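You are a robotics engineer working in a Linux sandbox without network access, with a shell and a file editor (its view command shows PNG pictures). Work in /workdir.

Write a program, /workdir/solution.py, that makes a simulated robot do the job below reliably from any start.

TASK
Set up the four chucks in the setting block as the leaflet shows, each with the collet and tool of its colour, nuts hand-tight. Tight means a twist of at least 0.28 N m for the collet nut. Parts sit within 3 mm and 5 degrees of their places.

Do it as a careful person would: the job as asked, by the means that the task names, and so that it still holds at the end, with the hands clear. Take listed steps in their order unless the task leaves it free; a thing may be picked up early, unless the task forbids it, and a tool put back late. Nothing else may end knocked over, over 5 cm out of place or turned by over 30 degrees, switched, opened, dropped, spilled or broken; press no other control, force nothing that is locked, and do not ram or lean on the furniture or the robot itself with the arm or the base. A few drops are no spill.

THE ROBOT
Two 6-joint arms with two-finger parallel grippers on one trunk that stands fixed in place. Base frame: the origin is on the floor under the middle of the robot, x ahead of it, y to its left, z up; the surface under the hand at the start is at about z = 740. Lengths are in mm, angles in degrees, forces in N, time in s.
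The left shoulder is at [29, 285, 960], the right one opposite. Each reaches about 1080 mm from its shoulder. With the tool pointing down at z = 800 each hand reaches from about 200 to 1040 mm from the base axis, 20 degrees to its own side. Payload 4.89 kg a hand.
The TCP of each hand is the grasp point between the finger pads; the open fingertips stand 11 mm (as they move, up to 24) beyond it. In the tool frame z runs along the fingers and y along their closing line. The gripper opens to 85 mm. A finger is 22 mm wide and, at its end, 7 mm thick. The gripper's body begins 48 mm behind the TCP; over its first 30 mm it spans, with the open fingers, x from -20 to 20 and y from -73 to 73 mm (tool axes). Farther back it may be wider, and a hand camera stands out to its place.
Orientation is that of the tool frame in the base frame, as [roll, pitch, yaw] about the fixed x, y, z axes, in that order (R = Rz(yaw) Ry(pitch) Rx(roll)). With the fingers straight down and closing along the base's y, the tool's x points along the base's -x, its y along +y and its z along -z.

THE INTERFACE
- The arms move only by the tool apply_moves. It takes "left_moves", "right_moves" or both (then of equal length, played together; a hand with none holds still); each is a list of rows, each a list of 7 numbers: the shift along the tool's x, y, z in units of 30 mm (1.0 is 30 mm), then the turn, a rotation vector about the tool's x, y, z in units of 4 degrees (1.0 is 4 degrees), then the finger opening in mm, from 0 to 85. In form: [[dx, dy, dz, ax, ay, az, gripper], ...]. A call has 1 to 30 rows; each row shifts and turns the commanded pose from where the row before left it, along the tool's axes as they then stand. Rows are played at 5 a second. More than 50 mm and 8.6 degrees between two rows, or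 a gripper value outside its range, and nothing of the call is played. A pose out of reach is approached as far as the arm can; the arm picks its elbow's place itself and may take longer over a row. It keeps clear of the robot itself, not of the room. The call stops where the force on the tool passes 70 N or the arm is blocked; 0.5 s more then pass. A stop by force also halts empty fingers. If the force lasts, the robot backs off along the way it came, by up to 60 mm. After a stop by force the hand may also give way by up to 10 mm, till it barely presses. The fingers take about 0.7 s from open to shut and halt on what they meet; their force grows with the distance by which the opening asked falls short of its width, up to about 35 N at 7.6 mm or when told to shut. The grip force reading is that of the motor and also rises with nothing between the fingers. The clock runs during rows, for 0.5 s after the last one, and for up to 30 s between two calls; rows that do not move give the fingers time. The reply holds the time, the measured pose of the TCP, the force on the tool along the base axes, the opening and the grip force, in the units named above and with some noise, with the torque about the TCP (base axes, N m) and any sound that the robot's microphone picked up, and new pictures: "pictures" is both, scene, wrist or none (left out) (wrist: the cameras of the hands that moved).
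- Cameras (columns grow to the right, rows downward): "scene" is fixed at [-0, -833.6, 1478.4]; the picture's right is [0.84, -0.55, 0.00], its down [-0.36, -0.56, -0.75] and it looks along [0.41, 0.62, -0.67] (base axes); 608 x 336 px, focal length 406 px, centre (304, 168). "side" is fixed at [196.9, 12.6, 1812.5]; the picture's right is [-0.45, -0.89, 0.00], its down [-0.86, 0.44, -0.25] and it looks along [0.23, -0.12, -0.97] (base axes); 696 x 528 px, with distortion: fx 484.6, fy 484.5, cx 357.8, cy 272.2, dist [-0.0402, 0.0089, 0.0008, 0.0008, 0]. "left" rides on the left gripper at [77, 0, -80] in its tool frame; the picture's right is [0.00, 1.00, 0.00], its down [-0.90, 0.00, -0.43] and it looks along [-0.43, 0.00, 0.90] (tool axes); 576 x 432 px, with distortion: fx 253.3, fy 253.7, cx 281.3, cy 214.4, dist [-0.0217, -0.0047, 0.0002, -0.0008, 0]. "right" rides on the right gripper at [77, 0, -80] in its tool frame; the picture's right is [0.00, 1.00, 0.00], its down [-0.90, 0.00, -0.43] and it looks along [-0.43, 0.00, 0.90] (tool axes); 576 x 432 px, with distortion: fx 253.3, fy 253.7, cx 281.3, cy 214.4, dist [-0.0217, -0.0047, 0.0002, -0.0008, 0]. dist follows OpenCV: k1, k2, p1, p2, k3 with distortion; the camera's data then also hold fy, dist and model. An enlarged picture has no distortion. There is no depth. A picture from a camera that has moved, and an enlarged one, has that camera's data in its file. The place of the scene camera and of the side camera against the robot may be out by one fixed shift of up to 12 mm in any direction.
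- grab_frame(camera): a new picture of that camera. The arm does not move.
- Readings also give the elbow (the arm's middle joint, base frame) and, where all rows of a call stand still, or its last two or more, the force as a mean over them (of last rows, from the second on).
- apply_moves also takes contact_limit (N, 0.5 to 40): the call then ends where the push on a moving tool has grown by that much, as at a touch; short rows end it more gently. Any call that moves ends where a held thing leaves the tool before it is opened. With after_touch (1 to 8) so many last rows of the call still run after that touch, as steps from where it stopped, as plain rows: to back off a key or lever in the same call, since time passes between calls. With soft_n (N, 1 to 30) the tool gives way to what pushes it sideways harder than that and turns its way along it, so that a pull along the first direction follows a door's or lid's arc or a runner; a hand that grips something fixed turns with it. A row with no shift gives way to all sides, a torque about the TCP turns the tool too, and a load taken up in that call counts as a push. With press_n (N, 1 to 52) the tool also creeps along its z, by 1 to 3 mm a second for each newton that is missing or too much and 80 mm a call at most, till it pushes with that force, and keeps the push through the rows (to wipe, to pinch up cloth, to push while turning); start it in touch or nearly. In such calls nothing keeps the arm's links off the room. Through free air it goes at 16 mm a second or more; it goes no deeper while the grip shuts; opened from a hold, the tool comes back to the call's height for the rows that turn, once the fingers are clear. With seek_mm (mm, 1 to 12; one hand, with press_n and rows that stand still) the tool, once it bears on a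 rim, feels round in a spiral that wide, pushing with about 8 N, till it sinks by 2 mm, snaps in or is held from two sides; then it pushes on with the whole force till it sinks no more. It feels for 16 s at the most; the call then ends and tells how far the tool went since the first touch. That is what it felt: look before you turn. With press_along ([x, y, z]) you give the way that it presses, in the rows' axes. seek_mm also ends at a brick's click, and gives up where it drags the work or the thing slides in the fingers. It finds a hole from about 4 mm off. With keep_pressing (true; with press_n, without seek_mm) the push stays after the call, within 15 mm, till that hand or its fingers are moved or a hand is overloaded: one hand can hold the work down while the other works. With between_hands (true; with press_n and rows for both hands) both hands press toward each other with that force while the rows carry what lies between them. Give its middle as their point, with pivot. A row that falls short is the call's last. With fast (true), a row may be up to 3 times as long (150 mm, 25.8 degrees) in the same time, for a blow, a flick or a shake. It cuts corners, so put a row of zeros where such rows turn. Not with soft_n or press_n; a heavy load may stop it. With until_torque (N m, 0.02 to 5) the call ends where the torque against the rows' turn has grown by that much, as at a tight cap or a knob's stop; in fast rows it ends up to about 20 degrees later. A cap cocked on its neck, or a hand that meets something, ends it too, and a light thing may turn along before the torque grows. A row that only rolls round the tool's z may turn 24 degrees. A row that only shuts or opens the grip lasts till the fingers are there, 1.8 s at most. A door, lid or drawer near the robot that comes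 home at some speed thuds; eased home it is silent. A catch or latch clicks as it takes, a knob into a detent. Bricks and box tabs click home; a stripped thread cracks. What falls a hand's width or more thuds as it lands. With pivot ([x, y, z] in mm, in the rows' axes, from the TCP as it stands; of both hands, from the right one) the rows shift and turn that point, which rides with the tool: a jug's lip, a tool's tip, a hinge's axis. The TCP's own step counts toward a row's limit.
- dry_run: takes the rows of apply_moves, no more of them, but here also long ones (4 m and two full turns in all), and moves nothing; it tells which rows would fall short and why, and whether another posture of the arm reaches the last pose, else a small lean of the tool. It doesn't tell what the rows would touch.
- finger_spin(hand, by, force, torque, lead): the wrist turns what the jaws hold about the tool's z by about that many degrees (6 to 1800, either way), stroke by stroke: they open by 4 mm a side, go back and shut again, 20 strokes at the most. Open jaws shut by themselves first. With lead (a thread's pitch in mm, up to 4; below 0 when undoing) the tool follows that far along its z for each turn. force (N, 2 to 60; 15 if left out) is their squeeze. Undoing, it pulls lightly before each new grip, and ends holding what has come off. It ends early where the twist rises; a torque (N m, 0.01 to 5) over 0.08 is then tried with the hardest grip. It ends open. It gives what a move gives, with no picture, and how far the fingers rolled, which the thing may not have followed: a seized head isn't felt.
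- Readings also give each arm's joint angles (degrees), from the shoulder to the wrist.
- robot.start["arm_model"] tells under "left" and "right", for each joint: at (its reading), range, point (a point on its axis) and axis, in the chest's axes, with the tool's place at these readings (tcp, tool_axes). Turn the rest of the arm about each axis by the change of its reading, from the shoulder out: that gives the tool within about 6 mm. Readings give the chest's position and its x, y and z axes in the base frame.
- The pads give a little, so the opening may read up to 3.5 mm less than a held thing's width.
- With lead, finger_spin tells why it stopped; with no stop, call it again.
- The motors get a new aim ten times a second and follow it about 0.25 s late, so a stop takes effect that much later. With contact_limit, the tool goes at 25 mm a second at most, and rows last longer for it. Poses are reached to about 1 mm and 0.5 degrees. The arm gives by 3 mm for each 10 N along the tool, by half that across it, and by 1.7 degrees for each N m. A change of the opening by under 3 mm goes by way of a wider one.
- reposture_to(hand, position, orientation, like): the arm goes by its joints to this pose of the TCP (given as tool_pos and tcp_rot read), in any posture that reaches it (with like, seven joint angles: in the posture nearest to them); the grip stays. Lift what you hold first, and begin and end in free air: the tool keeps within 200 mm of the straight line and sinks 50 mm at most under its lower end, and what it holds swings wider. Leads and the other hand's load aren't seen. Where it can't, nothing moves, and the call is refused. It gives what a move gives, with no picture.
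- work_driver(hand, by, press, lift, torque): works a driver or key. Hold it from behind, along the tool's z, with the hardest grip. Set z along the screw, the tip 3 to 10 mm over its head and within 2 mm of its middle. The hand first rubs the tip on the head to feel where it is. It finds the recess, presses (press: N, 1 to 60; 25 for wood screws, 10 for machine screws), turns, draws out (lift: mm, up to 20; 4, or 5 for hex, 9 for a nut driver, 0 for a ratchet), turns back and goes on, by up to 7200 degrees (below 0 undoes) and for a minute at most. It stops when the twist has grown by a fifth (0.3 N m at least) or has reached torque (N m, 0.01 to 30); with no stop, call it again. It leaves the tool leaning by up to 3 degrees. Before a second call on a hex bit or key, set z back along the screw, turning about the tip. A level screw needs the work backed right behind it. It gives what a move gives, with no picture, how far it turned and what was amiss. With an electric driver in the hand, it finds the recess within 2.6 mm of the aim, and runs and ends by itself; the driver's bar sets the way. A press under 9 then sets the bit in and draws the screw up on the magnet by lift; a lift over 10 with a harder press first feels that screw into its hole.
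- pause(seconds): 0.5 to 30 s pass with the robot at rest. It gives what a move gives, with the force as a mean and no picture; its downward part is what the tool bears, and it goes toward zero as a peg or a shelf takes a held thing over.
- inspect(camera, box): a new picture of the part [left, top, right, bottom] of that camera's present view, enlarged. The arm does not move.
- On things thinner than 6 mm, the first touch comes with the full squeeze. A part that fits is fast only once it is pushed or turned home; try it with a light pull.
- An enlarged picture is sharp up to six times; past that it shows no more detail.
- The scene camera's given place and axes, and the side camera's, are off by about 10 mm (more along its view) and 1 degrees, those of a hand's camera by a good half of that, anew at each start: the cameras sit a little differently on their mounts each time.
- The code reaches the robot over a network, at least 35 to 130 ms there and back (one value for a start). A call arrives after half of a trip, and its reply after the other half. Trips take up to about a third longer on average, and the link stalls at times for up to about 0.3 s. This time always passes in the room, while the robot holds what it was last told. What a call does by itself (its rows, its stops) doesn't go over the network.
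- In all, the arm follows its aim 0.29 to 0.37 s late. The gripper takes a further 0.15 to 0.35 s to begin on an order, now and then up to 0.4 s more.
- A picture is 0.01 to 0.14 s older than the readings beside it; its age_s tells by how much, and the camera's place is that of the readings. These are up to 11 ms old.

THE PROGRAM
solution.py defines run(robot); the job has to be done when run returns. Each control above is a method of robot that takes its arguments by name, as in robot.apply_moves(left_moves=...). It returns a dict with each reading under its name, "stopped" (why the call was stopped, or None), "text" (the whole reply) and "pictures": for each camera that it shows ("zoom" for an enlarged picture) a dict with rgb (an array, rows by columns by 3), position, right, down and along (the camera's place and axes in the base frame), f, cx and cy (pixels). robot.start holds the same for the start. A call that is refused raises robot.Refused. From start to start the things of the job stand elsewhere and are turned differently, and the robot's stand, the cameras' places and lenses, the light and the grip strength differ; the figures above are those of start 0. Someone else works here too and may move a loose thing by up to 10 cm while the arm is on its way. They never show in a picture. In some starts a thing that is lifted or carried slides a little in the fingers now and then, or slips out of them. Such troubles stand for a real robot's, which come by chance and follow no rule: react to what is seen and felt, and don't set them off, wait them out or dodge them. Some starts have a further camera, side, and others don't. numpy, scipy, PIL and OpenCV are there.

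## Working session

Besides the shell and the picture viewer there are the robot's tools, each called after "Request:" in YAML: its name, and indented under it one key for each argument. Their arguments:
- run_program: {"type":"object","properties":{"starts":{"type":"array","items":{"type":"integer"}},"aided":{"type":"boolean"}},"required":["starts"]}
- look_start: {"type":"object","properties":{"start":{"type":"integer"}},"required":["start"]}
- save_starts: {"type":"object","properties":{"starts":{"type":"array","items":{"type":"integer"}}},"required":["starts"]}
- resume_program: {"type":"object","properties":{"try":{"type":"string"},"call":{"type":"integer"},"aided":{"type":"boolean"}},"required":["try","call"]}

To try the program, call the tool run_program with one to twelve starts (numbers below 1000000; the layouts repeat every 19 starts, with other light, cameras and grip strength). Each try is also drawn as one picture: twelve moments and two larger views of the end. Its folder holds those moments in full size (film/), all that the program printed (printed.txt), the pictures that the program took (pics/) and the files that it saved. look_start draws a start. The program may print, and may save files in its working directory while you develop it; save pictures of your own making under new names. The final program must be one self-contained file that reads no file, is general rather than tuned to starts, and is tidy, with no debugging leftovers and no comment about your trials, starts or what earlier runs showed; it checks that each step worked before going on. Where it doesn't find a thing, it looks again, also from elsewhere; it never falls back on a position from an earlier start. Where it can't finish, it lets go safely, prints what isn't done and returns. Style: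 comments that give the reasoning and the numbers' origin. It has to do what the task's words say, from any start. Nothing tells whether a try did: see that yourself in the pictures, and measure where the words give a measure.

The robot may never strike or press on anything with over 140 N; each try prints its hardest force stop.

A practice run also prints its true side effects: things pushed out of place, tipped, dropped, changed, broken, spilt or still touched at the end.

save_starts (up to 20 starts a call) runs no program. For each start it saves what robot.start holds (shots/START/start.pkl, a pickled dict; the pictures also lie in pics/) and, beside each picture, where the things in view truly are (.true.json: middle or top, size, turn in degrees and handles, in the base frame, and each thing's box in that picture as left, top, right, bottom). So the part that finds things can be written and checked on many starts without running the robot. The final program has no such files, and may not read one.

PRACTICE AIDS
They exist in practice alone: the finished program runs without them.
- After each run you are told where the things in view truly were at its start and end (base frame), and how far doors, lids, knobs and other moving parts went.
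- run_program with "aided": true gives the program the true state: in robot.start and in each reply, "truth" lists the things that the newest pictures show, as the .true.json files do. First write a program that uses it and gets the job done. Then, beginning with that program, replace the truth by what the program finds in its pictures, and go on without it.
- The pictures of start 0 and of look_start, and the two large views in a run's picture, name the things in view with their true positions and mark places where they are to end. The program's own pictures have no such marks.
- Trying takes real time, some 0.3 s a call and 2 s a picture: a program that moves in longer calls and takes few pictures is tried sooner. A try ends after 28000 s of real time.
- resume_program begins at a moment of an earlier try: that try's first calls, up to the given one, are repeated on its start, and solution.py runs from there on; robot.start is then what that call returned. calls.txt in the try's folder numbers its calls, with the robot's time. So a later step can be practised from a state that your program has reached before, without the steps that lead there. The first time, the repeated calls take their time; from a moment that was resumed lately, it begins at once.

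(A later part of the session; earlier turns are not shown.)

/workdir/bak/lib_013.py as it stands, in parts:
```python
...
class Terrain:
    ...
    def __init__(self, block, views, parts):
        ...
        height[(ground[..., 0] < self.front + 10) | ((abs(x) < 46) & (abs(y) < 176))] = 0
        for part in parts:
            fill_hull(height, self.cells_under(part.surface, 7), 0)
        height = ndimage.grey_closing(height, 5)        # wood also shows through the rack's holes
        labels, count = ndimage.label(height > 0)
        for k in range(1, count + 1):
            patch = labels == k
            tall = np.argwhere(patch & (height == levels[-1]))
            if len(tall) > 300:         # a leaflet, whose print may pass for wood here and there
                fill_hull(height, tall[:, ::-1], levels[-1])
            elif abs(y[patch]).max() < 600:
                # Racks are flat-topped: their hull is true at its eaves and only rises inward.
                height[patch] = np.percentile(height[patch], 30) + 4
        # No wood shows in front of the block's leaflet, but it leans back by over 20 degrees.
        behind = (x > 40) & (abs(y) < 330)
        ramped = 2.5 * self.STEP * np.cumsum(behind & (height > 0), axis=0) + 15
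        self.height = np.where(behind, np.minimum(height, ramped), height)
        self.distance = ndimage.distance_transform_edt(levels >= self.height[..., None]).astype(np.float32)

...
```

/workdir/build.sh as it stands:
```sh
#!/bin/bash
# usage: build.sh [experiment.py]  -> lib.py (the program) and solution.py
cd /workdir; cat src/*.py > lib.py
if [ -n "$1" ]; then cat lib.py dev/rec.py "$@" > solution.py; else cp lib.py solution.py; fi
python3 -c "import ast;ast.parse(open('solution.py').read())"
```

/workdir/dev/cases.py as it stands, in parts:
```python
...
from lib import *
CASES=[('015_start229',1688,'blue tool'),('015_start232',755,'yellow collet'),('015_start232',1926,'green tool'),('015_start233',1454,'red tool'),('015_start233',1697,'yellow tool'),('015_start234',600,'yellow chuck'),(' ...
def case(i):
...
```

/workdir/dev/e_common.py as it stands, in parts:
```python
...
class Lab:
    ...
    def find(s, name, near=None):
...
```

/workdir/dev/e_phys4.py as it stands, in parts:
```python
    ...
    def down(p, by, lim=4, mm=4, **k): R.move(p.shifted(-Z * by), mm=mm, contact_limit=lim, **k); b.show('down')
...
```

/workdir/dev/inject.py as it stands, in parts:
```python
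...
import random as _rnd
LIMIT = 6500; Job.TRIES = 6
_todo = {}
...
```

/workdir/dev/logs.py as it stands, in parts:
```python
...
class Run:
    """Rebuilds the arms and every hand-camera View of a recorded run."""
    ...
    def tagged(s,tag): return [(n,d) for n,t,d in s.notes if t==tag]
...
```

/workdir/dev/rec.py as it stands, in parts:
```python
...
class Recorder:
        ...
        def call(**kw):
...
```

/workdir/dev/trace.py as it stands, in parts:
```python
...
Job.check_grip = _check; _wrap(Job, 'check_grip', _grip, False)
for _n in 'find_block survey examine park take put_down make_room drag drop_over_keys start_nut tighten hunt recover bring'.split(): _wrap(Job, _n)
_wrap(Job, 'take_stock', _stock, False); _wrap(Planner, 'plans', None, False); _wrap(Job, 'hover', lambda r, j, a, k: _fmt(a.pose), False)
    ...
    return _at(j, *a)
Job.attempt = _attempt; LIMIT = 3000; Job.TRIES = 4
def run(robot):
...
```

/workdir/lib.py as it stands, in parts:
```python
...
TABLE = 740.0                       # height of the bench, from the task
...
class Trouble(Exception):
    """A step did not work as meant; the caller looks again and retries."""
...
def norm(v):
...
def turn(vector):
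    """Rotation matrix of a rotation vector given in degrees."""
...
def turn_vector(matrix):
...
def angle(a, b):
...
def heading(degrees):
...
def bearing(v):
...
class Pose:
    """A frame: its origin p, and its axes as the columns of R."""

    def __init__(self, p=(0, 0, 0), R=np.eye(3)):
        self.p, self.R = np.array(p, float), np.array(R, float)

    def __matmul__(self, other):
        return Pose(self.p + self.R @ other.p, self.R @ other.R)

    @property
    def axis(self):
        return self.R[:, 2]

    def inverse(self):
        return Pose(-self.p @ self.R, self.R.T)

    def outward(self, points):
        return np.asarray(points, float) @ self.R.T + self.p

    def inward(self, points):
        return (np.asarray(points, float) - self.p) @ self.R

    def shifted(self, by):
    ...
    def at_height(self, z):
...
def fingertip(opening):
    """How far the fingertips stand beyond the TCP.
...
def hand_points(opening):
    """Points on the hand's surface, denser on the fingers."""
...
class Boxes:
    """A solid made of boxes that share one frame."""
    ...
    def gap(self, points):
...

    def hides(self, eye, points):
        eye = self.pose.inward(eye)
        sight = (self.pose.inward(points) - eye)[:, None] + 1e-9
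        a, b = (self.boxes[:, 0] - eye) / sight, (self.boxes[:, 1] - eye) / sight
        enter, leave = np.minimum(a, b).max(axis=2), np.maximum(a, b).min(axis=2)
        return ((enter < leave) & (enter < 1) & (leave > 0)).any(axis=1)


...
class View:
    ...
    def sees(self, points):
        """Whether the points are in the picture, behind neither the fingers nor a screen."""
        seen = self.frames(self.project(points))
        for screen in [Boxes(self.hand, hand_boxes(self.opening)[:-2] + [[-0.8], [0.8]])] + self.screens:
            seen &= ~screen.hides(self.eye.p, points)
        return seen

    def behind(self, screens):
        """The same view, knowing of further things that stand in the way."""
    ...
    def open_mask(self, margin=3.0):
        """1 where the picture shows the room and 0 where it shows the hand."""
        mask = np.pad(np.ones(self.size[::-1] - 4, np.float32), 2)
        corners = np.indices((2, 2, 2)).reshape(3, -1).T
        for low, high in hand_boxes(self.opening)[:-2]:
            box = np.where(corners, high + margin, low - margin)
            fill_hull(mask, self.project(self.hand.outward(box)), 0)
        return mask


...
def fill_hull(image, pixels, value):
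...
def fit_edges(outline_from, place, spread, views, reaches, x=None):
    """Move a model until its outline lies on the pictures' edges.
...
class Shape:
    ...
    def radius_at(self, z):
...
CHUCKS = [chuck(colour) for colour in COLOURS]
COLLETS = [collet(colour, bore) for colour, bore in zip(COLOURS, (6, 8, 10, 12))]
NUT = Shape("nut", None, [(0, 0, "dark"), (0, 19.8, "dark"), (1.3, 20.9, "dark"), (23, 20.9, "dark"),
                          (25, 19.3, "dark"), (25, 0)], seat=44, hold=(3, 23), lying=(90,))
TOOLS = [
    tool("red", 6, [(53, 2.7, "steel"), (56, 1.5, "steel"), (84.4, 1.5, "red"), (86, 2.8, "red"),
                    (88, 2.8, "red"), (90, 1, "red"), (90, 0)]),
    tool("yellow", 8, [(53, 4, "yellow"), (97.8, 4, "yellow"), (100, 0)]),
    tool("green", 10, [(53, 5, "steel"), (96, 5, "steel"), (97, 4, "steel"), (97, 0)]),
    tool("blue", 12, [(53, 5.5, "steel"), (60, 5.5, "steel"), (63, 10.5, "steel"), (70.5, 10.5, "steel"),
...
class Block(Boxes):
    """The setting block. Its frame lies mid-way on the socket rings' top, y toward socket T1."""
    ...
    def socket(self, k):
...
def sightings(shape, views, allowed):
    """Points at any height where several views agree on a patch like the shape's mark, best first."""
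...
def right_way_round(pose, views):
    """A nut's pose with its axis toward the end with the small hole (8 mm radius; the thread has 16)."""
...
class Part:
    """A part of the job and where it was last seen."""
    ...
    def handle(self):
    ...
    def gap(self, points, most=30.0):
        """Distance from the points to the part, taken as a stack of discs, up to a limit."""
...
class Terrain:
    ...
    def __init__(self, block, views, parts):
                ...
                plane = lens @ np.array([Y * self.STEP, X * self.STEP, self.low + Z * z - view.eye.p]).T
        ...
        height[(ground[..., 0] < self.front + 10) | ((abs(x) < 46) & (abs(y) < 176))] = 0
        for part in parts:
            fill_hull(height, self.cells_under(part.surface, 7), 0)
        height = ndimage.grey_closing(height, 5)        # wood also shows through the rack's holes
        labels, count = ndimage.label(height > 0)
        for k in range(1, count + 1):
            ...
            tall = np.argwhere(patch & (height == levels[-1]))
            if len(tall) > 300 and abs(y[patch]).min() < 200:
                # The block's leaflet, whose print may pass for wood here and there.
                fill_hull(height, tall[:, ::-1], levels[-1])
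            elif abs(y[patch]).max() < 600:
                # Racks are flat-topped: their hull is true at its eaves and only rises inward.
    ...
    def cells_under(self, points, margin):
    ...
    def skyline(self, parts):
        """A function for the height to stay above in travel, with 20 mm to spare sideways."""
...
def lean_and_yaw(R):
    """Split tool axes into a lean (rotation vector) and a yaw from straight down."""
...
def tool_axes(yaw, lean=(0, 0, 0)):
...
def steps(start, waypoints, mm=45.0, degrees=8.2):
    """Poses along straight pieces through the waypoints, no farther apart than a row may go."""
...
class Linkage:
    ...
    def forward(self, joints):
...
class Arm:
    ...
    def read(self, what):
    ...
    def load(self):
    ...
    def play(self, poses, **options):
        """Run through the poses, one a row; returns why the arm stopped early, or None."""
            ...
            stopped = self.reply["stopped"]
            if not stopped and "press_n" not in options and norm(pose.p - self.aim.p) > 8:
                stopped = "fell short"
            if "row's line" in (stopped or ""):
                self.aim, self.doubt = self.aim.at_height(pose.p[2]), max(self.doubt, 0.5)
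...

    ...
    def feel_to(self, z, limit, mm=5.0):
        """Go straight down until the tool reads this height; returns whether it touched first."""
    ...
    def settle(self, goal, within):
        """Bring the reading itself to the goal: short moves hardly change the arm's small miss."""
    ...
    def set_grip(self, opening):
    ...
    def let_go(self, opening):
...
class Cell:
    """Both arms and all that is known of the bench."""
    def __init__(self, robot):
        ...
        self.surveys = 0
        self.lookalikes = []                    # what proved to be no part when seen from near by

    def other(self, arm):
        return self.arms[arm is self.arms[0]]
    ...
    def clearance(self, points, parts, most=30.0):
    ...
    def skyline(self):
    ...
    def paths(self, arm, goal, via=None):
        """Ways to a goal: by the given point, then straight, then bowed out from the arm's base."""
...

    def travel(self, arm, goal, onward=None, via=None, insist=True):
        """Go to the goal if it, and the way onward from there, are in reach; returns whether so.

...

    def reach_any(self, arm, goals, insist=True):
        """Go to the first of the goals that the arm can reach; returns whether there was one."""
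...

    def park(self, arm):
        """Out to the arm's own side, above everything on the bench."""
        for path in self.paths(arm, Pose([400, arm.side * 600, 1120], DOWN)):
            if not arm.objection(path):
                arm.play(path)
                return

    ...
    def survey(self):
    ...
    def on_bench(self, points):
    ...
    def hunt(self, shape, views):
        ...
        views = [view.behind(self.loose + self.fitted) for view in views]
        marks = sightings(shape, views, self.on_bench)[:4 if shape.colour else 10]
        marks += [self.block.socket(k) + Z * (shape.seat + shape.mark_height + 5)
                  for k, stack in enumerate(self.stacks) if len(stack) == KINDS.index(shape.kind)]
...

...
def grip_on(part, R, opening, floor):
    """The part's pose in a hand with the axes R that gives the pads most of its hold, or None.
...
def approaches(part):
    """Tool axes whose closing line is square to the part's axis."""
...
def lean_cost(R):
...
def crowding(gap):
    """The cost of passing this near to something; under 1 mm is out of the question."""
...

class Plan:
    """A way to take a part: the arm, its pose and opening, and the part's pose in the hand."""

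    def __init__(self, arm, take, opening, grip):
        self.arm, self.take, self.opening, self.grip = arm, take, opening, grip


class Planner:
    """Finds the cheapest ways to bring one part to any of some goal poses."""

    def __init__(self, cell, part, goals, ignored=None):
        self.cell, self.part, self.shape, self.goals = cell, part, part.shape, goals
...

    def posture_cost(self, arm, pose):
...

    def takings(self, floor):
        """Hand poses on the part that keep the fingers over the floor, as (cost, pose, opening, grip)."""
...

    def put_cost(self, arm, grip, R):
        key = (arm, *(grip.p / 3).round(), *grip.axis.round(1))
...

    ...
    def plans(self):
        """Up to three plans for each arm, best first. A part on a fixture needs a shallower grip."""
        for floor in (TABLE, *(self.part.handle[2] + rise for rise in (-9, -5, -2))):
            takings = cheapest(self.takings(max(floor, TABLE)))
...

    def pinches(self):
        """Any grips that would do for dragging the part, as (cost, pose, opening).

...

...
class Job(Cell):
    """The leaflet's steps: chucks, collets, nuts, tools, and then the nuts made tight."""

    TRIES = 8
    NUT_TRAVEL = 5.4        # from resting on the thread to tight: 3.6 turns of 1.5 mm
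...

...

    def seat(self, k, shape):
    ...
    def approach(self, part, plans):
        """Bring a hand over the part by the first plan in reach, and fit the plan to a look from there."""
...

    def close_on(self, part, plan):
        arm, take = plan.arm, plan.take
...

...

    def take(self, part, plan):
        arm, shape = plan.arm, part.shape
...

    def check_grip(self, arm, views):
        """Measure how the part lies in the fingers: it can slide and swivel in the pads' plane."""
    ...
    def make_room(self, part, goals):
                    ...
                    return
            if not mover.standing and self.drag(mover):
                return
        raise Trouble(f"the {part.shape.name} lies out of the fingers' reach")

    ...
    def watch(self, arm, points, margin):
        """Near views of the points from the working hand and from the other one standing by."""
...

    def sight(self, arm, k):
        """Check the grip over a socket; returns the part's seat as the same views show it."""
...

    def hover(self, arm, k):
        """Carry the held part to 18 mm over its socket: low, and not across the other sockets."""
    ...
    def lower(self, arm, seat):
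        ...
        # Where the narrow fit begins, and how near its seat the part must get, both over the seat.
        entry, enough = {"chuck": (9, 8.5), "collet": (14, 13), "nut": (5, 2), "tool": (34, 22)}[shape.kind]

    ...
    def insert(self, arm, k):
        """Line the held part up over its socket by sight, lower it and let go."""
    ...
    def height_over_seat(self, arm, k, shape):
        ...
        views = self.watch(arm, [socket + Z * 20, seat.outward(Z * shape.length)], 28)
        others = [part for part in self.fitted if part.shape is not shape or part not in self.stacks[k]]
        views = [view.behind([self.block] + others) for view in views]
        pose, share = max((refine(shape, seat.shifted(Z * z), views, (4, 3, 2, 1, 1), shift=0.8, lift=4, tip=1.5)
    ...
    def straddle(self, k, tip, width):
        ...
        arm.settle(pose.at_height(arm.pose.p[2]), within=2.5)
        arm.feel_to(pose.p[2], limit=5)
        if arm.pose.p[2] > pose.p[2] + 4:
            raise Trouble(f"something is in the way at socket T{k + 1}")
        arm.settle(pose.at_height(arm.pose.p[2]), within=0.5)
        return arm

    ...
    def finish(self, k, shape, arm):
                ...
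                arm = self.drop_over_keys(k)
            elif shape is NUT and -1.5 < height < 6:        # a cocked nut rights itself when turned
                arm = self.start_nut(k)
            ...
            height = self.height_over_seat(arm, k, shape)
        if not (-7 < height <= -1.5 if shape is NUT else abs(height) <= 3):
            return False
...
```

```bash
cd /workdir && grep -l "def tippings" -r /tmp/bash_jobs.* /tmp/*.sh ~/.bash_history 2>/dev/null; ls -t /tmp/bash_jobs.*/ | head -3; ls $(ls -td /tmp/bash_jobs.*/* | sed -n 2p); grep -n "def hand_boxes" src/*
```

```text
e44d0245d37a
bak
base0.py
build.sh
cal0.py
cal006.pkl
cal1.py
cal_s0.npy
dev
lib.py
mosaic.py
pics
prof0.py
runs
shots
solution.py
src
start0
t1.py
tools_truth.py
v
src/20_view.py:13:def hand_boxes(opening):
```

```bash
cd /workdir && cat > dev/ed.py <<'E'
import glob
def _find(text):
    hits=[(p,open(p).read()) for p in sorted(glob.glob('/workdir/src/*.py'))]; hits=[h for h in hits if text in h[1]]
    if len(hits)==1 and hits[0][1].count(text)==1: return hits[0]
    print('!! NOT APPLIED',[(p,s.count(text)) for p,s in hits],repr(text[:80])); return None,None
def sub(old, new):
    p,s=_find(old)
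    if p: open(p,'w').write(s.replace(old,new))
def between(first, upto, new):
    """replace from `first` up to (not including) `upto` (None: end of file)"""
    p,s=_find(first)
    if p:
        i=s.index(first); j=s.find(upto,i+1) if upto else len(s)
        if j<0: return print('!! NO END',repr(upto))
        open(p,'w').write(s[:i]+new+s[j:])
E
cat > /tmp/e1.py <<'E'
import sys;sys.path.insert(0,'dev')
from ed import *
between('def hand_boxes(opening):','@cache','''def finger_boxes(opening):
    """The fingers as boxes (low corner, high corner) in the tool frame, measured by sight and touch."""
    y, tip = opening / 2, fingertip(opening)
    finger = [((-11, y, tip - 38), (11, y + 7.5, tip)),                         # pad
              ((-9, y + 7.5, tip - 42), (9, y + 14, tip - 5)),                  # its back
              ((-20, y, -60), (20, y + 17, tip - 39)),                          # inner link
              ((-14, y + 17, tip - 50), (14, y + 33, tip - 42)),                # outer link, in three steps
              ((-14, y + 17, tip - 66), (14, 45 + 0.66 * y, tip - 50)),
              ((-14, y + 17, -85), (14, 55 + 0.44 * y, tip - 66))]
    mirrored = [((a[0], -b[1], a[2]), (b[0], -a[1], b[2])) for a, b in finger]
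    return np.array(finger + mirrored + [((-20, -68, -100), (20, 68, -55))], float)


def hand_boxes(opening):
    body = [((-42, -48, -230), (42, 48, -62)),
            ((-54, -28, -150), (-42, 28, -82)),
            ((40, -26, -130), (108, 26, -62))]                                  # the camera and its bracket
    return np.vstack([finger_boxes(opening), body])


''')
sub('hand_boxes(self.opening)[:-2] + [[-0.8]','finger_boxes(self.opening) + [[-0.8]')
sub('in hand_boxes(self.opening)[:-2]:','in finger_boxes(self.opening):')

# terrain
sub('''        for part in parts:
            fill_hull(height, self.cells_under(part.surface, 7), 0)
        height = ndimage.grey_closing(height, 5)        # wood also shows through the rack's holes
''','''        whole = ndimage.grey_closing(height, 5)         # wood also shows through a rack's holes
        for part in parts:
            fill_hull(height, self.cells_under(part.surface, 7), 0)
        height = np.minimum(ndimage.grey_closing(height, (5, 11)), whole)       # the rack under a tool
''')
sub('''            if len(tall) > 300 and abs(y[patch]).min() < 200:
                # The block's leaflet, whose print may pass for wood here and there.
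                fill_hull(height, tall[:, ::-1], levels[-1])
''','''            if len(tall) > 300:
                # A leaflet's print may pass for wood, the yellow and orange of the neighbours' most of all.
                if abs(y[patch]).min() > 200:
                    tall = np.argwhere(patch & (ground[..., 0] >= ground[tall[:, 0].min(), 0, 0]))
                fill_hull(height, tall[:, ::-1], levels[-1])
''')

# arm
sub('''            if not stopped and "press_n" not in options and norm(pose.p - self.aim.p) > 8:
                stopped = "fell short"
''','''            # In free air the arm can end a move 10 mm off, which the next move makes up for.
            allowed = 8 if norm(self.read("force")) > 10 else 20
            if not stopped and "press_n" not in options and norm(pose.p - self.aim.p) > allowed:
                stopped = "fell short"
''')

# cell
sub('''        self.lookalikes = []                    # what proved to be no part when seen from near by
''','''        self.lookalikes = []                    # what proved to be no part when seen from near by
        self.misses = []                        # hand poses that did not get at their part
''')
between('    def travel(self, arm','    def reach_any(','''    def objection(self, arm, poses):
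        """Why the arm should not run through the poses; empty if it may.

        The robot's own check leaves the two hands too little room for their cameras.
        """
        other = Boxes(self.other(arm).pose, hand_boxes(85))
        gaps = [other.gap(pose.outward(arm.body[::3])).min() for pose in [arm.aim] + poses]
        return "too near the other arm" if min(gaps) < min(gaps[0] - 1, 30) else arm.objection(poses)

    def travel(self, arm, goal, onward=None, via=None, insist=True):
        """Go to the goal if it, and the way onward from there, are in reach; returns whether so.

        With `insist`, the other arm has to make way.
        """
        beyond = steps(goal, [onward]) if onward else []
        for path in self.paths(arm, goal, via):
            objection = self.objection(arm, path + beyond)
            if insist and "other arm" in objection:
                self.park(self.other(arm))
                objection, insist = self.objection(arm, path + beyond), False
            if not objection:
                if arm.play(path):
                    raise Trouble(f"the {arm.name} arm was stopped on its way")
                return True
        return False

''')
sub('''            if not arm.objection(path):
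                arm.play(path)''','''            if not self.objection(arm, path):
                arm.play(path)''')
sub('''        marks = sightings(shape, views, self.on_bench)[:4 if shape.colour else 10]
''','''        # Whatever shows on something taller than the racks is a picture in a leaflet.
        sky = self.terrain.skyline([])
        marks = sightings(shape, views, lambda points: self.on_bench(points) & (sky(points) < TABLE + 150))
        marks = marks[:4 if shape.colour else 10]
''')

# plan
between('class Plan:','class Planner:','''class Plan:
    """A way to get at a part: the arm, its pose and its opening.

    For a proper grip it also holds the part's pose in the hand, and else the shifts to go through.
    """

    def __init__(self, arm, take, opening, grip=None, shifts=None):
        self.arm, self.take, self.opening, self.grip, self.shifts = arm, take, opening, grip, shifts


''')
between('    def takings(self, floor):','    def put_cost(','''    def place_cost(self, hand, opening):
        """The cost of a hand's pose at the part. Each miss there calls for another pose and more room."""
        points = hand.outward(hand_points(opening))
        misses = [miss for miss in self.cell.misses if norm(miss.p - hand.p) < 60]
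        if any(norm(turn_vector(miss.R.T @ hand.R)) + norm(miss.p - hand.p) < 20 for miss in misses):
            return np.inf
        return crowding(self.cell.clearance(points, self.others) - 1.5 * len(misses)) + lean_cost(hand.R)

    def takings(self, floor):
        """Hand poses on the part that keep the fingers over the floor, as (cost, pose, opening, grip)."""
        for R, spare in product(approaches(self.part), (14, 7)):
            opening = round(self.shape.width + spare)
            found = grip_on(self.part, R, opening, floor)
            if found:
                grip, gripped = found
                pose = Pose(self.part.pose.p - R @ grip.p, R)
                if self.part.gap(pose.outward(hand_points(opening))).min() > 0.5:
                    yield self.place_cost(pose, opening) + 3 * (1 - gripped) + (spare < 10), pose, opening, grip

''')
sub('''        for floor in (TABLE, *(self.part.handle[2] + rise for rise in (-9, -5, -2))):''',
'''        for floor in (self.part.bottom - 1, *(self.part.handle[2] + rise for rise in (-9, -5, -2))):''')
between('    def pinches(self):',None,'''    # Where no proper grip fits, the following bring a part into the open first.
    # Each gives (cost, hand pose, opening, shifts).

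    def pinches(self):
        """Any grips that would do for dragging the part.

        They may lie off-centre, so that one finger slips in close by the part and draws it along.
        """
        shape, pose, found = self.shape, self.part.pose, []
        places = [(z, bearing(pose.axis), 2 * shape.radius_at(z + np.arange(-11, 12)).max())
                  for z in np.linspace(6, shape.length - 6, 2 + int(shape.length / 25))]
        if shape.length < 60:       # end to end
            places.append((shape.length / 2, bearing(pose.axis) + 90, shape.length + 3))
        floor, tilts = max(self.part.bottom, TABLE) + 1.5, (0, 20, -20)
        jaws = (7, 0), (24, 0), (24, 8), (24, -8), (24, 11), (24, -11)      # spare opening and offset
        for (z, yaw, width), flip, roll, lean, (spare, off) in product(places, (0, 180), tilts, tilts, jaws):
            R, opening = tool_axes(yaw + flip) @ turn(X * roll) @ turn(Y * lean), round(width + spare)
            hand = Pose(pose.outward(Z * z) + R @ (0, off, 4 - fingertip(width)), R)
            lowest = min(hand.outward(hand_points(round(each)))[:, 2].min() for each in (width, opening))
            hand = hand.shifted(Z * max(floor - lowest, 0))
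            if lowest > floor - 3 and self.part.gap(hand.outward(hand_points(opening))).min() > 0:
                found.append((self.place_cost(hand, opening) + crowding(spare / 2 + 2 - abs(off)) / 2, hand, opening))
        for cost, hand, opening in cheapest(found)[:12]:
            yield cost, hand, opening, self.way_out(hand.outward(hand_points(opening))[::3])

    def way_out(self, hand):
        """Shifts that take the part, and these points of the hand, 4 mm up, into the open and down."""
        surface = self.part.surface[::3]
        points, drop = np.vstack([surface + Z * 5, hand]), Z * (self.part.bottom - TABLE)

        def room(way):
            on_way = sum(self.cell.clearance(points + way * share, self.others, 8) for share in (0.1, 0.3, 0.5, 0.75))
            edge = (surface + way)[:, 0].min() - self.cell.terrain.front
            return 3 * on_way + self.cell.clearance(points + way - drop, self.others, 50) + min(edge, 70) - norm(way) / 8

        way = max((length * way for length in (45, 80, 130) for way in heading(np.arange(0, 360, 15))), key=room)
        return [Z * 4, way + Z * 4, way - drop]

    def tippings(self):
        """Grips on an upended chuck's stud, to lead it over in an arc about its nose."""
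        tilts = np.radians([15, 30, 45, 60])
        for yaw, side in product(range(0, 360, 30), (1, -1)):
            hand, way = Pose(self.part.pose.p + Z * (fingertip(11) - 9), tool_axes(yaw)), side * heading(yaw)
            arc = np.outer(110 * np.sin(tilts) + 15 * (1 - np.cos(tilts)), way)
            arc += np.outer(15 * np.sin(tilts) - 110 * (1 - np.cos(tilts)), Z)
            end = hand.shifted(arc[-1] - Z * 35)
            if end.p[0] > self.cell.terrain.front + 60:
                yield self.place_cost(hand, 25) + self.place_cost(end, 50), hand, 25, [*arc, end.p - hand.p]

    def rolls(self):
        """Poses of the shut fingertips on a lying part's widest place, to roll it like a pencil.

        The place of touch runs back along the 22 mm wide tips by as much as the part goes forward.
        """
        shape, pose = self.shape, self.part.pose
        centre = pose.outward(Z * shape.z[shape.r == shape.radius].mean())
        way = max(heading(bearing(pose.axis) + np.array([90, -90])),
                  key=lambda way: self.cell.terrain.gap(self.part.surface + 15 * way).mean())
        for flip, lean, lead in product((0, 180), (0, 10, 20, 30, 40), (8, 4, 0)):
            tilt = np.cross(Z, way) * lean
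            R, ahead = tool_axes(bearing(way) + flip, tilt), turn(tilt) @ way
            hand = Pose(centre - R[:, 2] * (shape.radius + fingertip(1)) - lead * ahead, R)
            end = hand.shifted((lead + 9) * (way + ahead))
            if end.outward(hand_points(1))[:, 2].min() > TABLE + 1:
                yield self.place_cost(hand, 1) + self.place_cost(end, 1) - lead / 2, hand, 1, [end.p - hand.p]

    def makeshifts(self, ways):
        return [plan for _, plan in cheapest(
            (cost + self.posture_cost(arm, hand), Plan(arm, hand, opening, shifts=shifts))
            for cost, hand, opening, shifts in cheapest(ways) for arm in self.cell.arms)[:6]]
''')
sub('''    def hides(self, eye, points):
        eye, points = self.pose.inward(eye)''','''    @property
    def bottom(self):
        return self.pose.p[2] + self.shape.lowest(self.pose.axis[2])

    def hides(self, eye, points):
        eye, points = self.pose.inward(eye)''')

# job
between('    def close_on(self, part, plan):','    def take(self, part, plan):','''    def reach_down(self, part, plan):
        arm, take = plan.arm, plan.take
        arm.grip = plan.opening
        arm.play(steps(arm.aim, [take.at_height(arm.aim.p[2])] * 4))
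        self.misses.append(take)        # until the fingers are there
        # In a tight place, the fingers are lined up once more just before they pass the part's top.
        if self.clearance(take.outward(arm.body), self.screens(part)[1:]) < 5 or plan.opening < part.shape.width + 10:
            if not arm.feel_to(take.p[2] + part.surface[:, 2].max() + 3 - take.outward(arm.body)[:, 2].min(), limit=5):
                arm.settle(take.at_height(arm.pose.p[2]), within=0.8)
        if arm.feel_to(take.p[2] + 2, limit=5) and arm.pose.p[2] > take.p[2] + 5:
            raise Trouble(f"something is in the way of the {part.shape.name}")
        arm.settle(take.at_height(arm.pose.p[2]), within=1.2)
        arm.feel_to(take.p[2], limit=4, mm=1.5)

    def close_on(self, part, plan):
        arm = plan.arm
        self.reach_down(part, plan)
        stopped = arm.set_grip(0)
        if stopped or not (-3.5 < arm.opening - part.shape.width < 2.5 if plan.grip else arm.opening > 1):
            arm.let_go(plan.opening)
            raise Trouble(f"the fingers did not close on the {part.shape.name}")
        self.misses = [miss for miss in self.misses if norm(miss.p - plan.take.p) > 60]

    def drag(self, part):
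        """Pull a part into the open by any place that the fingers get at; returns whether there is one."""
        planner = Planner(self, part, [])
        upended = part.shape.kind == "chuck" and part.pose.axis[2] < -0.9
        plan = self.approach(part, planner.makeshifts(planner.tippings() if upended else planner.pinches()))
        if plan:
            arm = plan.arm
            self.close_on(part, plan)
            *way, end = (arm.aim.shifted(shift) for shift in plan.shifts)
            arm.play(steps(arm.aim, way, mm=5), contact_limit=15)
            arm.feel_to(end.p[2], limit=5, mm=3)
            arm.let_go(arm.opening + 10)
        return bool(plan)

    def roll(self, part):
        """Roll a lying part away from what it lies against; returns whether the fingertips get at it."""
        planner = Planner(self, part, [])
        plan = self.approach(part, planner.makeshifts(planner.rolls()))
        if plan:
            arm = plan.arm
            self.reach_down(part, plan)
            self.misses.pop()
            end = arm.aim.shifted(plan.shifts[0])
            arm.play([arm.aim] * 3 + steps(arm.aim, [end], mm=2.5) + [end] * 3, press_n=4)
        return bool(plan)

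''')
sub('''            if not mover.standing and self.drag(mover):
                return
''','''            if not mover.standing and (self.drag(mover) or abs(mover.pose.axis[2]) < 0.4 and self.roll(mover)):
                return
        self.misses = []
''')
between('    def sight(self, arm, k):','    def hover(','''    def socket_shift(self, k, part, views, spread):
        """How far off its place the views show a socket, or the chuck in it, past the given part."""
        stack = self.stacks[k]
        base, outline = (stack[0].pose, stack[0].shape.outline) if stack else (self.block.pose, Block.outline)
        screens = [part] + (self.screens(stack[0]) if stack else self.fitted)
        pose, share = fit_edges(outline, base.shifted, [spread] * 3, [view.behind(screens) for view in views],
                                (2 * spread + 1, 2, 1.5, 1))
        return (pose.p - base.p) * (share > 0.35)

    def register(self, k, part, views):
        """From half a metre a view can be 2 mm out, so it is brought into line with the socket."""
        for view in views:
            view.reading = view.reading.shifted(-self.socket_shift(k, part, [view], 1.2))

    def sight(self, arm, k):
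        """Check the grip over a socket; returns the part's seat as the same views show it."""
        rim = self.block.socket(k) + 24 * heading(np.arange(0, 360, 45))
        views = self.watch(arm, np.vstack([arm.load.surface, rim]), 12)
        self.register(k, arm.load, views[1:])
        self.check_grip(arm, views)
        if arm.held.shape is NUT:
            arm.held.pose = arm.pose.inverse() @ right_way_round(arm.load.pose, views)
        return self.seat(k, arm.held.shape).p + self.socket_shift(k, arm.load, views, 0.7)

''')
sub('"nut": (5, 2)','"nut": (5, 2.8)')
sub('''        others = [part for part in self.fitted if part.shape is not shape or part not in self.stacks[k]]
''','''        if shape is NUT:
            self.register(k, Part(shape, seat.shifted(Z * -3)), views)
        others = [part for part in self.fitted if part.shape is not shape or part not in self.stacks[k]]
''')
sub('''        arm.feel_to(pose.p[2], limit=5)
        if arm.pose.p[2] > pose.p[2] + 4:
            raise Trouble(f"something is in the way at socket T{k + 1}")
        arm.settle(pose.at_height(arm.pose.p[2]), within=0.5)
''','''        touched = arm.feel_to(pose.p[2], limit=5)
        if touched and arm.pose.p[2] > pose.p[2] + 4:
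            raise Trouble(f"something is in the way at socket T{k + 1}")
        height = arm.pose.p[2] if touched else np.clip(arm.pose.p[2], pose.p[2] - 1.5, pose.p[2] + 1.5)
        arm.settle(pose.at_height(height), within=0.5)
''')
sub('elif shape is NUT and -1.5 < height < 6:        # a','elif shape is NUT and -2 < height < 6:          # a')
sub('(-7 < height <= -1.5 if','(-7 < height <= -2 if')
sub('TRIES = 8','TRIES = 12')
E
python3 /tmp/e1.py && ./build.sh && python3 dev/t_cases.py
```

```text
('015_start229', 1688, 'blue tool') [-55.48 -83.3  -62.4 ]
   plans 1s 0
   pinch 1s 0
   roll 0s 6 ('right', 'l20@-170 y10', 1, 'g9.6', array([-32.,  -6.,  -6.]))Traceback (most recent call last):
  File "/workdir/dev/t_cases.py", line 7, in <module>
    x=[x for n,x in r.tagged('fit') if n<=755 and x['shape']==p.shape.name and len(x['views'])>=3][-1]; p.pose=Pose(x['p'],x['R'])
      ~~~~~~~~~~~~~~~~~~~~~~~~~~~~~~~~~~~~~~~~~~~~~~~~~~~~~~~~~~~~~~~~~~~~~~~~~~~~~~~~~~~~~~~~~~~~^^^^
IndexError: list index out of range
```

```bash
cd /workdir && sed -i "s/('015_start232',755,'yellow collet')/('015_start232',763,'yellow collet')/" dev/cases.py && sed -i '/if i==1:/,+1d' dev/t_cases.py && python3 dev/t_cases.py
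```

```text
('015_start229', 1688, 'blue tool') [-55.48 -83.3  -62.4 ]
   plans 1s 0
   pinch 1s 0
   roll 0s 6 ('right', 'l20@-170 y10', 1, 'g9.6', array([-32.,  -6.,  -6.]))
('015_start232', 763, 'yellow collet') [-56.04 -24.13 -59.91]
   plans 1s 0
   pinch 0s 0
   roll 0s 0
('015_start232', 1926, 'green tool') [113.51  48.46 -64.46]
   plans 1s 0
   pinch 0s 0
   roll 0s 0
('015_start233', 1454, 'red tool') [-47.76 153.19 -66.76]
   plans 1s 0
   pinch 0s 0
   roll 0s 0
('015_start233', 1697, 'yellow tool') [-128.01 -242.31  -65.58]
   plans 1s 0
   pinch 2s 6 ('right', 'l0@-180 y-95', 15, 'g4.6', array([  -0., -130.,    1.]))
   roll 0s 6 ('right', 'l0@-180 y-5', 1, 'g11.6', array([-18.,   2.,   0.]))
('015_start234', 600, 'yellow chuck') [-213.55  112.39  -44.69]
   plans 1s 0
   pinch 0s 6 ('right', 'l0@-180 y0', 25, 'g30.0', array([103.,   0., -77.]))
   roll 0s 6 ('right', 'l0@-180 y65', 1, 'g30.0', array([-14., -31.,   0.]))
('015_start236', 1638, 'blue tool') [-188.43 -294.5   -50.99]
   plans 1s 0
   pinch 2s 6 ('left', 'l0@-180 y-89', 45, 'g7.0', array([  -0., -130.,  -12.]))
   roll 0s 6 ('left', 'l10@-179 y1', 1, 'g8.6', array([-34.,  -1.,  -3.]))
```

```bash
cd /workdir && cat > /tmp/t.py <<'E'
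import sys;sys.path.insert(0,'dev')
from cases import *
import pickle
for i in (1,2,3):
    r,j,p,vs=case(i);P=Planner(j,p,[]);print(CASES[i],p.pose.axis)
    def pc(h,o):
        H=hand_points(o);W=h.outward(H);g=j.terrain.gap(W);best=(g.min(),'terr',g.argmin())
        for q in P.others:
            g=q.gap(W)
            if g.min()<best[0]:best=(g.min(),q.shape.name,g.argmin())
        out.append('l%.0f y%.0f g%.1f %s %s %s'%(angle(h.axis,-Z),lean_and_yaw(h.R)[1],best[0],best[1],H[best[2]].round(),j.block.pose.inward(W[best[2]]).round()));return 0
    out=[];P.place_cost=pc;list(P.rolls());print(len(out));print('\n'.join(out[4::6]))
E
python3 /tmp/t.py
```

```text
('015_start232', 763, 'yellow collet') [0.32 0.94 0.11]
60
l0 y161 g0.0 terr [ 20. -18. -15.] [-31. -13.  -8.]
l10 y161 g0.4 blue tool [-20.  -9. -30.] [-82.  -4.   3.]
l20 y161 g0.7 blue tool [-20.  -9. -15.] [-87.  -3. -18.]
l30 y161 g0.3 blue tool [ -7.  -9. -15.] [-83.  -4. -18.]
l40 y161 g0.1 blue tool [  4.  -8. -14.] [-81.  -6. -18.]
l0 y-19 g0.0 terr [-20.   9. -15.] [-34. -21.  -8.]
l10 y-19 g0.4 blue tool [ 20.   9. -30.] [-82.  -4.   3.]
l20 y-19 g0.7 blue tool [ 20.   9. -15.] [-87.  -3. -18.]
l30 y-19 g0.3 blue tool [  7.   9. -15.] [-83.  -4. -18.]
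l40 y-19 g0.1 blue tool [ -4.   8. -14.] [-81.  -6. -18.]
('015_start232', 1926, 'green tool') [-0.29 -0.96 -0.  ]
48
l0 y163 g0.0 terr [ 54. -26. -62.] [172.  58.  30.]
l10 y163 g0.0 terr [ 81. -26. -62.] [182.  55.  42.]
l20 y163 g0.0 terr [108. -26. -62.] [187.  53.  61.]
l30 y163 g0.0 terr [-42.   0. -62.] [34. 73. -4.]
l0 y-17 g0.5 yellow chuck [108. -26. -76.] [ 3. 55. 43.]
l10 y-17 g0.1 nut [ 108.   13. -103.] [-7. 99. 50.]
l20 y-17 g0.0 terr [ 81. -26. -62.] [ 2. 55. -3.]
l30 y-17 g0.0 terr [ 42. -48. -62.] [20. 27. -4.]
('015_start233', 1454, 'red tool') [0.09 1.   0.02]
36
l0 y175 g0.0 terr [ 20.   0. -30.] [-28. 151.  -7.]
l10 y175 g0.0 terr [-14. -55. -42.] [-69. 211.   2.]
l20 y175 g0.0 terr [-14. -55. -42.] [-80. 212.  -4.]
l0 y-5 g0.0 terr [-20.   0. -30.] [-28. 152.  -7.]
l10 y-5 g0.0 terr [  0.  55. -42.] [-55. 209.   4.]
l20 y-5 g0.0 terr [-14.  55. -42.] [-54. 209.   6.]
```

```bash
cd /workdir && cat > /tmp/e2.py <<'E'
import sys;sys.path.insert(0,'dev')
from ed import *
between('    def pinches(self):','        for cost, hand, opening in cheapest(found)[:12]:','''    def stations(self):
        """Places along the part's axis, each with the greatest radius that a finger meets there."""
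        shape = self.shape
        return [(z, shape.radius_at(z + np.arange(-11, 12)).max())
                for z in np.linspace(6, shape.length - 6, 2 + int(shape.length / 25))]

    def pinches(self):
        """Any grips that would do for dragging the part.

        They may lie off-centre, so that one finger slips in close by the part and draws it along.
        """
        shape, pose, found = self.shape, self.part.pose, []
        places = [(z, bearing(pose.axis), 2 * radius) for z, radius in self.stations()]
        if shape.length < 60:       # end to end
            places.append((shape.length / 2, bearing(pose.axis) + 90, shape.length + 3))
        floor = max(self.part.bottom, TABLE) + 1.5
        jaws = (7, 0), (24, 0), (24, 8), (24, -8), (24, 11), (24, -11)      # spare opening and offset
        for (z, yaw, width), flip, roll, lean, (spare, off) in product(
                places, (0, 180), range(-21, 22, 7), (0, 20, -20), jaws):
            R, opening = tool_axes(yaw + flip) @ turn(X * roll) @ turn(Y * lean), round(width + spare)
            hand = Pose(pose.outward(Z * z) + R @ (0, off, 4 - fingertip(width)), R)
            lowest = min(hand.outward(hand_points(round(each)))[:, 2].min() for each in (width, opening))
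            hand = hand.shifted(Z * max(floor - lowest, 0))
            if lowest > floor - 3 and self.part.gap(hand.outward(hand_points(opening))).min() > 0:
                found.append((self.place_cost(hand, opening) + crowding(spare / 2 + 2 - abs(off)) / 2, hand, opening))
''')
between('    def rolls(self):',None,'''    def rolls(self):
        """Poses of the shut fingertips on top of a lying part, to roll it like a pencil.

        The place of touch runs back across the tips (22 by 15 mm) by as much as the part goes forward.
        """
        pose = self.part.pose
        way = max(heading(bearing(pose.axis) + np.array([90, -90])),
                  key=lambda way: self.cell.terrain.gap(self.part.surface + 15 * way).mean())
        for (z, radius), yaw, lean, (first, last) in product(
                self.stations(), range(0, 360, 45), range(0, 41, 10), ((1, -1), (0.5, -1), (0, -1), (1, 0))):
            tilt, half = np.cross(Z, way) * lean, 5.5 if yaw % 180 == 90 else 8.5
            R, ahead = tool_axes(bearing(way) + yaw, tilt), turn(tilt) @ way
            hand = Pose(pose.outward(Z * z) - R[:, 2] * (radius + fingertip(1)) - first * half * ahead, R)
            run = (first - last) * half
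            end = hand.shifted(run * (way + ahead))
            if end.outward(hand_points(1))[:, 2].min() > TABLE + 1:
                yield self.place_cost(hand, 1) + self.place_cost(end, 1) - run / 2 - radius / 2, hand, 1, [end.p - hand.p]

    def makeshifts(self, ways):
        return [plan for _, plan in cheapest(
            (cost + self.posture_cost(arm, hand), Plan(arm, hand, opening, shifts=shifts))
            for cost, hand, opening, shifts in cheapest(ways)[:40] for arm in self.cell.arms)[:6]]
''')
E
python3 /tmp/e2.py && ./build.sh && python3 dev/t_cases.py
```

```text
('015_start229', 1688, 'blue tool') [-55.48 -83.3  -62.4 ]
   plans 1s 0
   pinch 1s 0
   roll 3s 6 ('right', 'l20@-170 y10', 1, 'g10.4', array([-32.,  -6.,  -6.]))
('015_start232', 763, 'yellow collet') [-56.04 -24.13 -59.91]
   plans 1s 0
   pinch 1s 0
   roll 2s 6 ('right', 'l30@161 y-19', 1, 'g1.2', array([-22.,   8.,  -6.]))
('015_start232', 1926, 'green tool') [113.51  48.46 -64.46]
   plans 1s 0
   pinch 1s 0
   roll 2s 6 ('right', 'l10@163 y-62', 1, 'g4.4', array([-16.,   5.,  -1.]))
('015_start233', 1454, 'red tool') [-47.76 153.19 -66.76]
   plans 1s 0
   pinch 0s 0
   roll 1s 6 ('right', 'l40@175 y85', 1, 'g6.6', array([-10.,   1.,  -4.]))
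('015_start233', 1697, 'yellow tool') [-128.01 -242.31  -65.58]
   plans 1s 0
   pinch 3s 6 ('right', 'l0@-180 y-95', 15, 'g4.6', array([  -0., -130.,    1.]))
   roll 2s 6 ('right', 'l0@-180 y-5', 1, 'g10.5', array([-17.,   2.,   0.]))
('015_start234', 600, 'yellow chuck') [-213.55  112.39  -44.69]
   plans 1s 0
   pinch 0s 6 ('right', 'l0@-180 y0', 25, 'g30.0', array([103.,   0., -77.]))
   roll 2s 6 ('right', 'l0@-180 y20', 1, 'g30.0', array([-14., -31.,   0.]))
('015_start236', 1638, 'blue tool') [-188.43 -294.5   -50.99]
   plans 1s 0
   pinch 2s 6 ('right', 'l7@1 y-89', 45, 'g7.0', array([  -0., -130.,  -12.]))
   roll 1s 6 ('left', 'l20@-179 y-44', 1, 'g12.1', array([-33.,  -1.,  -6.]))
```

```bash
cd /workdir && cat > dev/mkresume.py <<'E'
"""usage: mkresume.py RUN:call[:steps] ...  -> dev/resume.py, restoring the Job's state at the last stock-taking"""
import sys;sys.path.insert(0,'dev')
from logs import *
import base64
S=[]
for a in sys.argv[1:]:
    d,c,*st=a.split(':'); r=Run('/workdir/runs/'+d)
    n,state=[x for x in r.tagged('state') if x[0]<=int(c)][-1]
    m=max(k for k,name,kw,o in r.L if name=='apply_moves' and k<=n)
    S.append((r.replies[m]['t'],r.robot.start,state,st[0] if st else '0123')); print(d,'call',m,'t',r.replies[m]['t'],[l for l in open(r.dir+'/calls.txt')][m-1:m+1])
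open('dev/resume.py','w').write('''
# ---- development: go on from a moment of an earlier try
import base64 as _b64
_S = _pk.loads(_b64.b64decode(%r))
LIMIT = 6000; Job.TRIES = 10
_run3 = run
def run(robot):
    t, start, st, stepz = min(_S, key=lambda s: abs(s[0] - robot.start['t'])); print('resume', t, robot.start['t'])
    robot.start['arm_model'] = start['arm_model']
    robot.start['pictures'] = {c: dict(p, rgb=np.zeros((432, 576, 3))) for c, p in start['pictures'].items()}
    def bearings(j):
        j.block = Block(Pose(*st['block']))
        for a in j.arms:
            p, R, a.bias, a.wood = st['arms'][a.name]; a.mount = Pose(p, R); a.aim = a.pose
        SH = {s.name: s for s in CHUCKS + COLLETS + TOOLS + [NUT]}
        P = lambda x: Part(SH[x[0]], Pose(*x[1:]))
        j.loose = [P(x) for x in st['loose']]; j.stacks = [[P(x) for x in s] for s in st['stacks']]
        sky = Cell.skyline
        j.skyline = lambda: sky(j) if j.terrain else (lambda p: np.maximum(sky(j)(p), 945 * (abs(j.block.pose.inward(p)[:, 0]) < 50)))
        j.survey()
    Job.get_bearings = bearings
    fa = Job.fit_all
    Job.fit_all = lambda j, step, shapes: fa(j, step, shapes) if str(step) in stepz else None
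    if '4' not in stepz: Job.tighten = lambda j, k: j.tight.__setitem__(k, True)
    _run3(robot)
''' % base64.b64encode(pickle.dumps(S)))
E
python3 dev/mkresume.py 015_start229:1688 015_start232:1926 015_start233:1454 015_start234:260:0 | cut -c1-330; ./build.sh dev/trace.py dev/resume.py; sed -i "s/put_down make_room drag /put_down make_room drag roll reach_down /; s/LIMIT = 3000; Job.TRIES = 4/LIMIT = 7000; Job.TRIES = 9/" dev/trace.py; sed -i 's/LIMIT = 6500; Job.TRIES = 6/LIMIT = 9000/' dev/inject.py; ./build.sh dev/trace.py dev/resume.py
```

```text
015_start229 call 1612 t 2152.5 ['1612 2152.5 s apply_moves\n', '1613 2152.6 s inspect\n']
015_start232 call 1917 t 2246.3 ['1917 2246.3 s apply_moves\n', '1918 2253.5 s dry_run\n']
015_start233 call 1415 t 1857.0 ['1415 1857.0 s apply_moves\n', '1416 1861.5 s dry_run\n']
015_start234 call 258 t 290.7 ['258 290.7 s apply_moves\n', '259 312.2 s dry_run\n']
```

Request:
resume_program:
  try: "015_start233"
  call: 1415

```text
start 233: the program ran to its end; ended at 3686 s after 1415 calls; force stops 0; side effects: none; picture: runs/017_start233/film.png
truly, at the start (base frame, mm): red-ringed chuck middle [533.0, 105.0, 797.0], turned 14.0 degrees; red collet middle [319.0, -274.0, 757.0], turned -112.0 degrees; red-collared touch stylus middle [390.0, -508.0, 788.0], turned -90.0 degrees; yellow-ringed chuck middle [453.0, 273.0, 797.0], turned -152.0 degrees; yellow collet middle [227.0, -309.0, 757.0], turned 83.0 degrees; yellow-collared twist drill middle [390.0, -466.0, 793.0], turned -90.0 degrees; green-ringed chuck middle [367.0, -137.0, 760.0], turned -90.0 degrees; green collet middle [298.0, -577.0, 757.0], turned 39.0 degrees; green-collared reamer middle [390.0, -382.0, 791.0], turned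 -90.0 degrees; blue-ringed chuck middle [267.0, -207.0, 797.0], turned -34.0 degrees; blue collet middle [519.0, -380.0, 757.0], turned -79.0 degrees; blue-collared countersink middle [593.0, -548.0, 780.0], turned -15.0 degrees; collet nut middle [319.0, -66.0, 752.0], turned 39.0 degrees; collet nut middle [390.0, -276.0, 752.0], turned 56.0 degrees; collet nut middle [395.0, -46.0, 752.0], turned 167.0 degrees; collet nut middle [260.0, 17.0, 752.0], turned -116.0 degrees
truly, at the end (base frame, mm): red-ringed chuck middle [480.0, -53.0, 803.0], turned -90.0 degrees; red collet middle [479.0, -53.0, 854.0], turned -112.0 degrees; red-collared touch stylus middle [479.0, -53.0, 882.0], turned 0.0 degrees; yellow-ringed chuck middle [480.0, -131.0, 803.0], turned 90.0 degrees; yellow collet middle [480.0, -131.0, 854.0], turned 101.0 degrees; yellow-collared twist drill middle [324.0, -170.0, 790.0], turned -121.0 degrees; green-ringed chuck middle [480.0, -209.0, 803.0], turned 89.0 degrees; green collet middle [480.0, -209.0, 854.0], turned 147.0 degrees; green-collared reamer middle [480.0, -209.0, 885.0], turned -121.0 degrees; blue-ringed chuck middle [480.0, -287.0, 803.0], turned -91.0 degrees; blue collet middle [480.0, -287.0, 854.0], turned -51.0 degrees; blue-collared countersink middle [480.0, -287.0, 877.0], turned 106.0 degrees; collet nut middle [480.0, -209.0, 865.0], turned 45.0 degrees; collet nut middle [480.0, -131.0, 865.0], turned 87.0 degrees; collet nut middle [480.0, -53.0, 865.0], turned -177.0 degrees; collet nut middle [480.0, -287.0, 865.0], turned -116.0 degrees
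resume 1857.0 1857.0
T2: the yellow tool cannot be brought to its socket in this grip
T1 (red): done
T2 (yellow): not done: tool, tightening
T3 (green): done
T4 (blue): done
```

Request:
resume_program:
  try: "015_start234"
  call: 258

```text
start 234: the program ran to its end; ended at 1159 s after 697 calls; force stops 0; side effects: none; picture: runs/018_start234/film.png
truly, at the start (base frame, mm): red-ringed chuck middle [411.0, -134.0, 797.0], turned -34.0 degrees; red collet middle [352.0, -425.0, 757.0], turned 12.0 degrees; red-collared touch stylus middle [490.0, -558.0, 788.0], turned -90.0 degrees; yellow-ringed chuck middle [395.0, 175.0, 797.0], turned 22.0 degrees; yellow collet middle [339.0, -377.0, 757.0], turned -102.0 degrees; yellow-collared twist drill middle [490.0, -516.0, 793.0], turned -90.0 degrees; green-ringed chuck middle [513.0, -248.0, 797.0], turned -73.0 degrees; green collet middle [336.0, -234.0, 757.0], turned -6.0 degrees; green-collared reamer middle [490.0, -432.0, 791.0], turned -90.0 degrees; blue-ringed chuck middle [555.0, 211.0, 797.0], turned 134.0 degrees; blue collet middle [686.0, -533.0, 757.0], turned -178.0 degrees; blue-collared countersink middle [503.0, -188.0, 780.0], turned -11.0 degrees; collet nut middle [354.0, 34.0, 752.0], turned -1.0 degrees; collet nut middle [719.0, 84.0, 752.0], turned -11.0 degrees; collet nut middle [613.0, -20.0, 752.0], turned 100.0 degrees; collet nut middle [454.0, -346.0, 752.0], turned 84.0 degrees
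truly, at the end (base frame, mm): red-ringed chuck middle [580.0, -103.0, 803.0], turned -89.0 degrees; red collet middle [352.0, -425.0, 757.0], turned 12.0 degrees; red-collared touch stylus middle [490.0, -558.0, 788.0], turned -90.0 degrees; yellow-ringed chuck middle [580.0, -181.0, 803.0], turned 89.0 degrees; yellow collet middle [339.0, -377.0, 757.0], turned -102.0 degrees; yellow-collared twist drill middle [490.0, -516.0, 793.0], turned -90.0 degrees; green-ringed chuck middle [580.0, -259.0, 803.0], turned -91.0 degrees; green collet middle [336.0, -234.0, 757.0], turned -6.0 degrees; green-collared reamer middle [490.0, -432.0, 791.0], turned -90.0 degrees; blue-ringed chuck middle [580.0, -337.0, 803.0], turned 91.0 degrees; blue collet middle [686.0, -533.0, 757.0], turned -178.0 degrees; blue-collared countersink middle [513.0, -175.0, 749.0], turned 78.0 degrees; collet nut middle [354.0, 34.0, 752.0], turned -1.0 degrees; collet nut middle [719.0, 84.0, 752.0], turned -11.0 degrees; collet nut middle [613.0, -20.0, 752.0], turned 100.0 degrees; collet nut middle [395.0, -160.0, 752.0], turned 113.0 degrees
resume 290.7 290.7
T3: something is in the way of the green chuck
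T3: something is in the way of the green chuck
T3: the green chuck cannot be brought to its socket in this grip
T1 (red): not done: collet, nut, tool, tightening
T2 (yellow): not done: collet, nut, tool, tightening
T3 (green): not done: collet, nut, tool, tightening
T4 (blue): not done: collet, nut, tool, tightening
```

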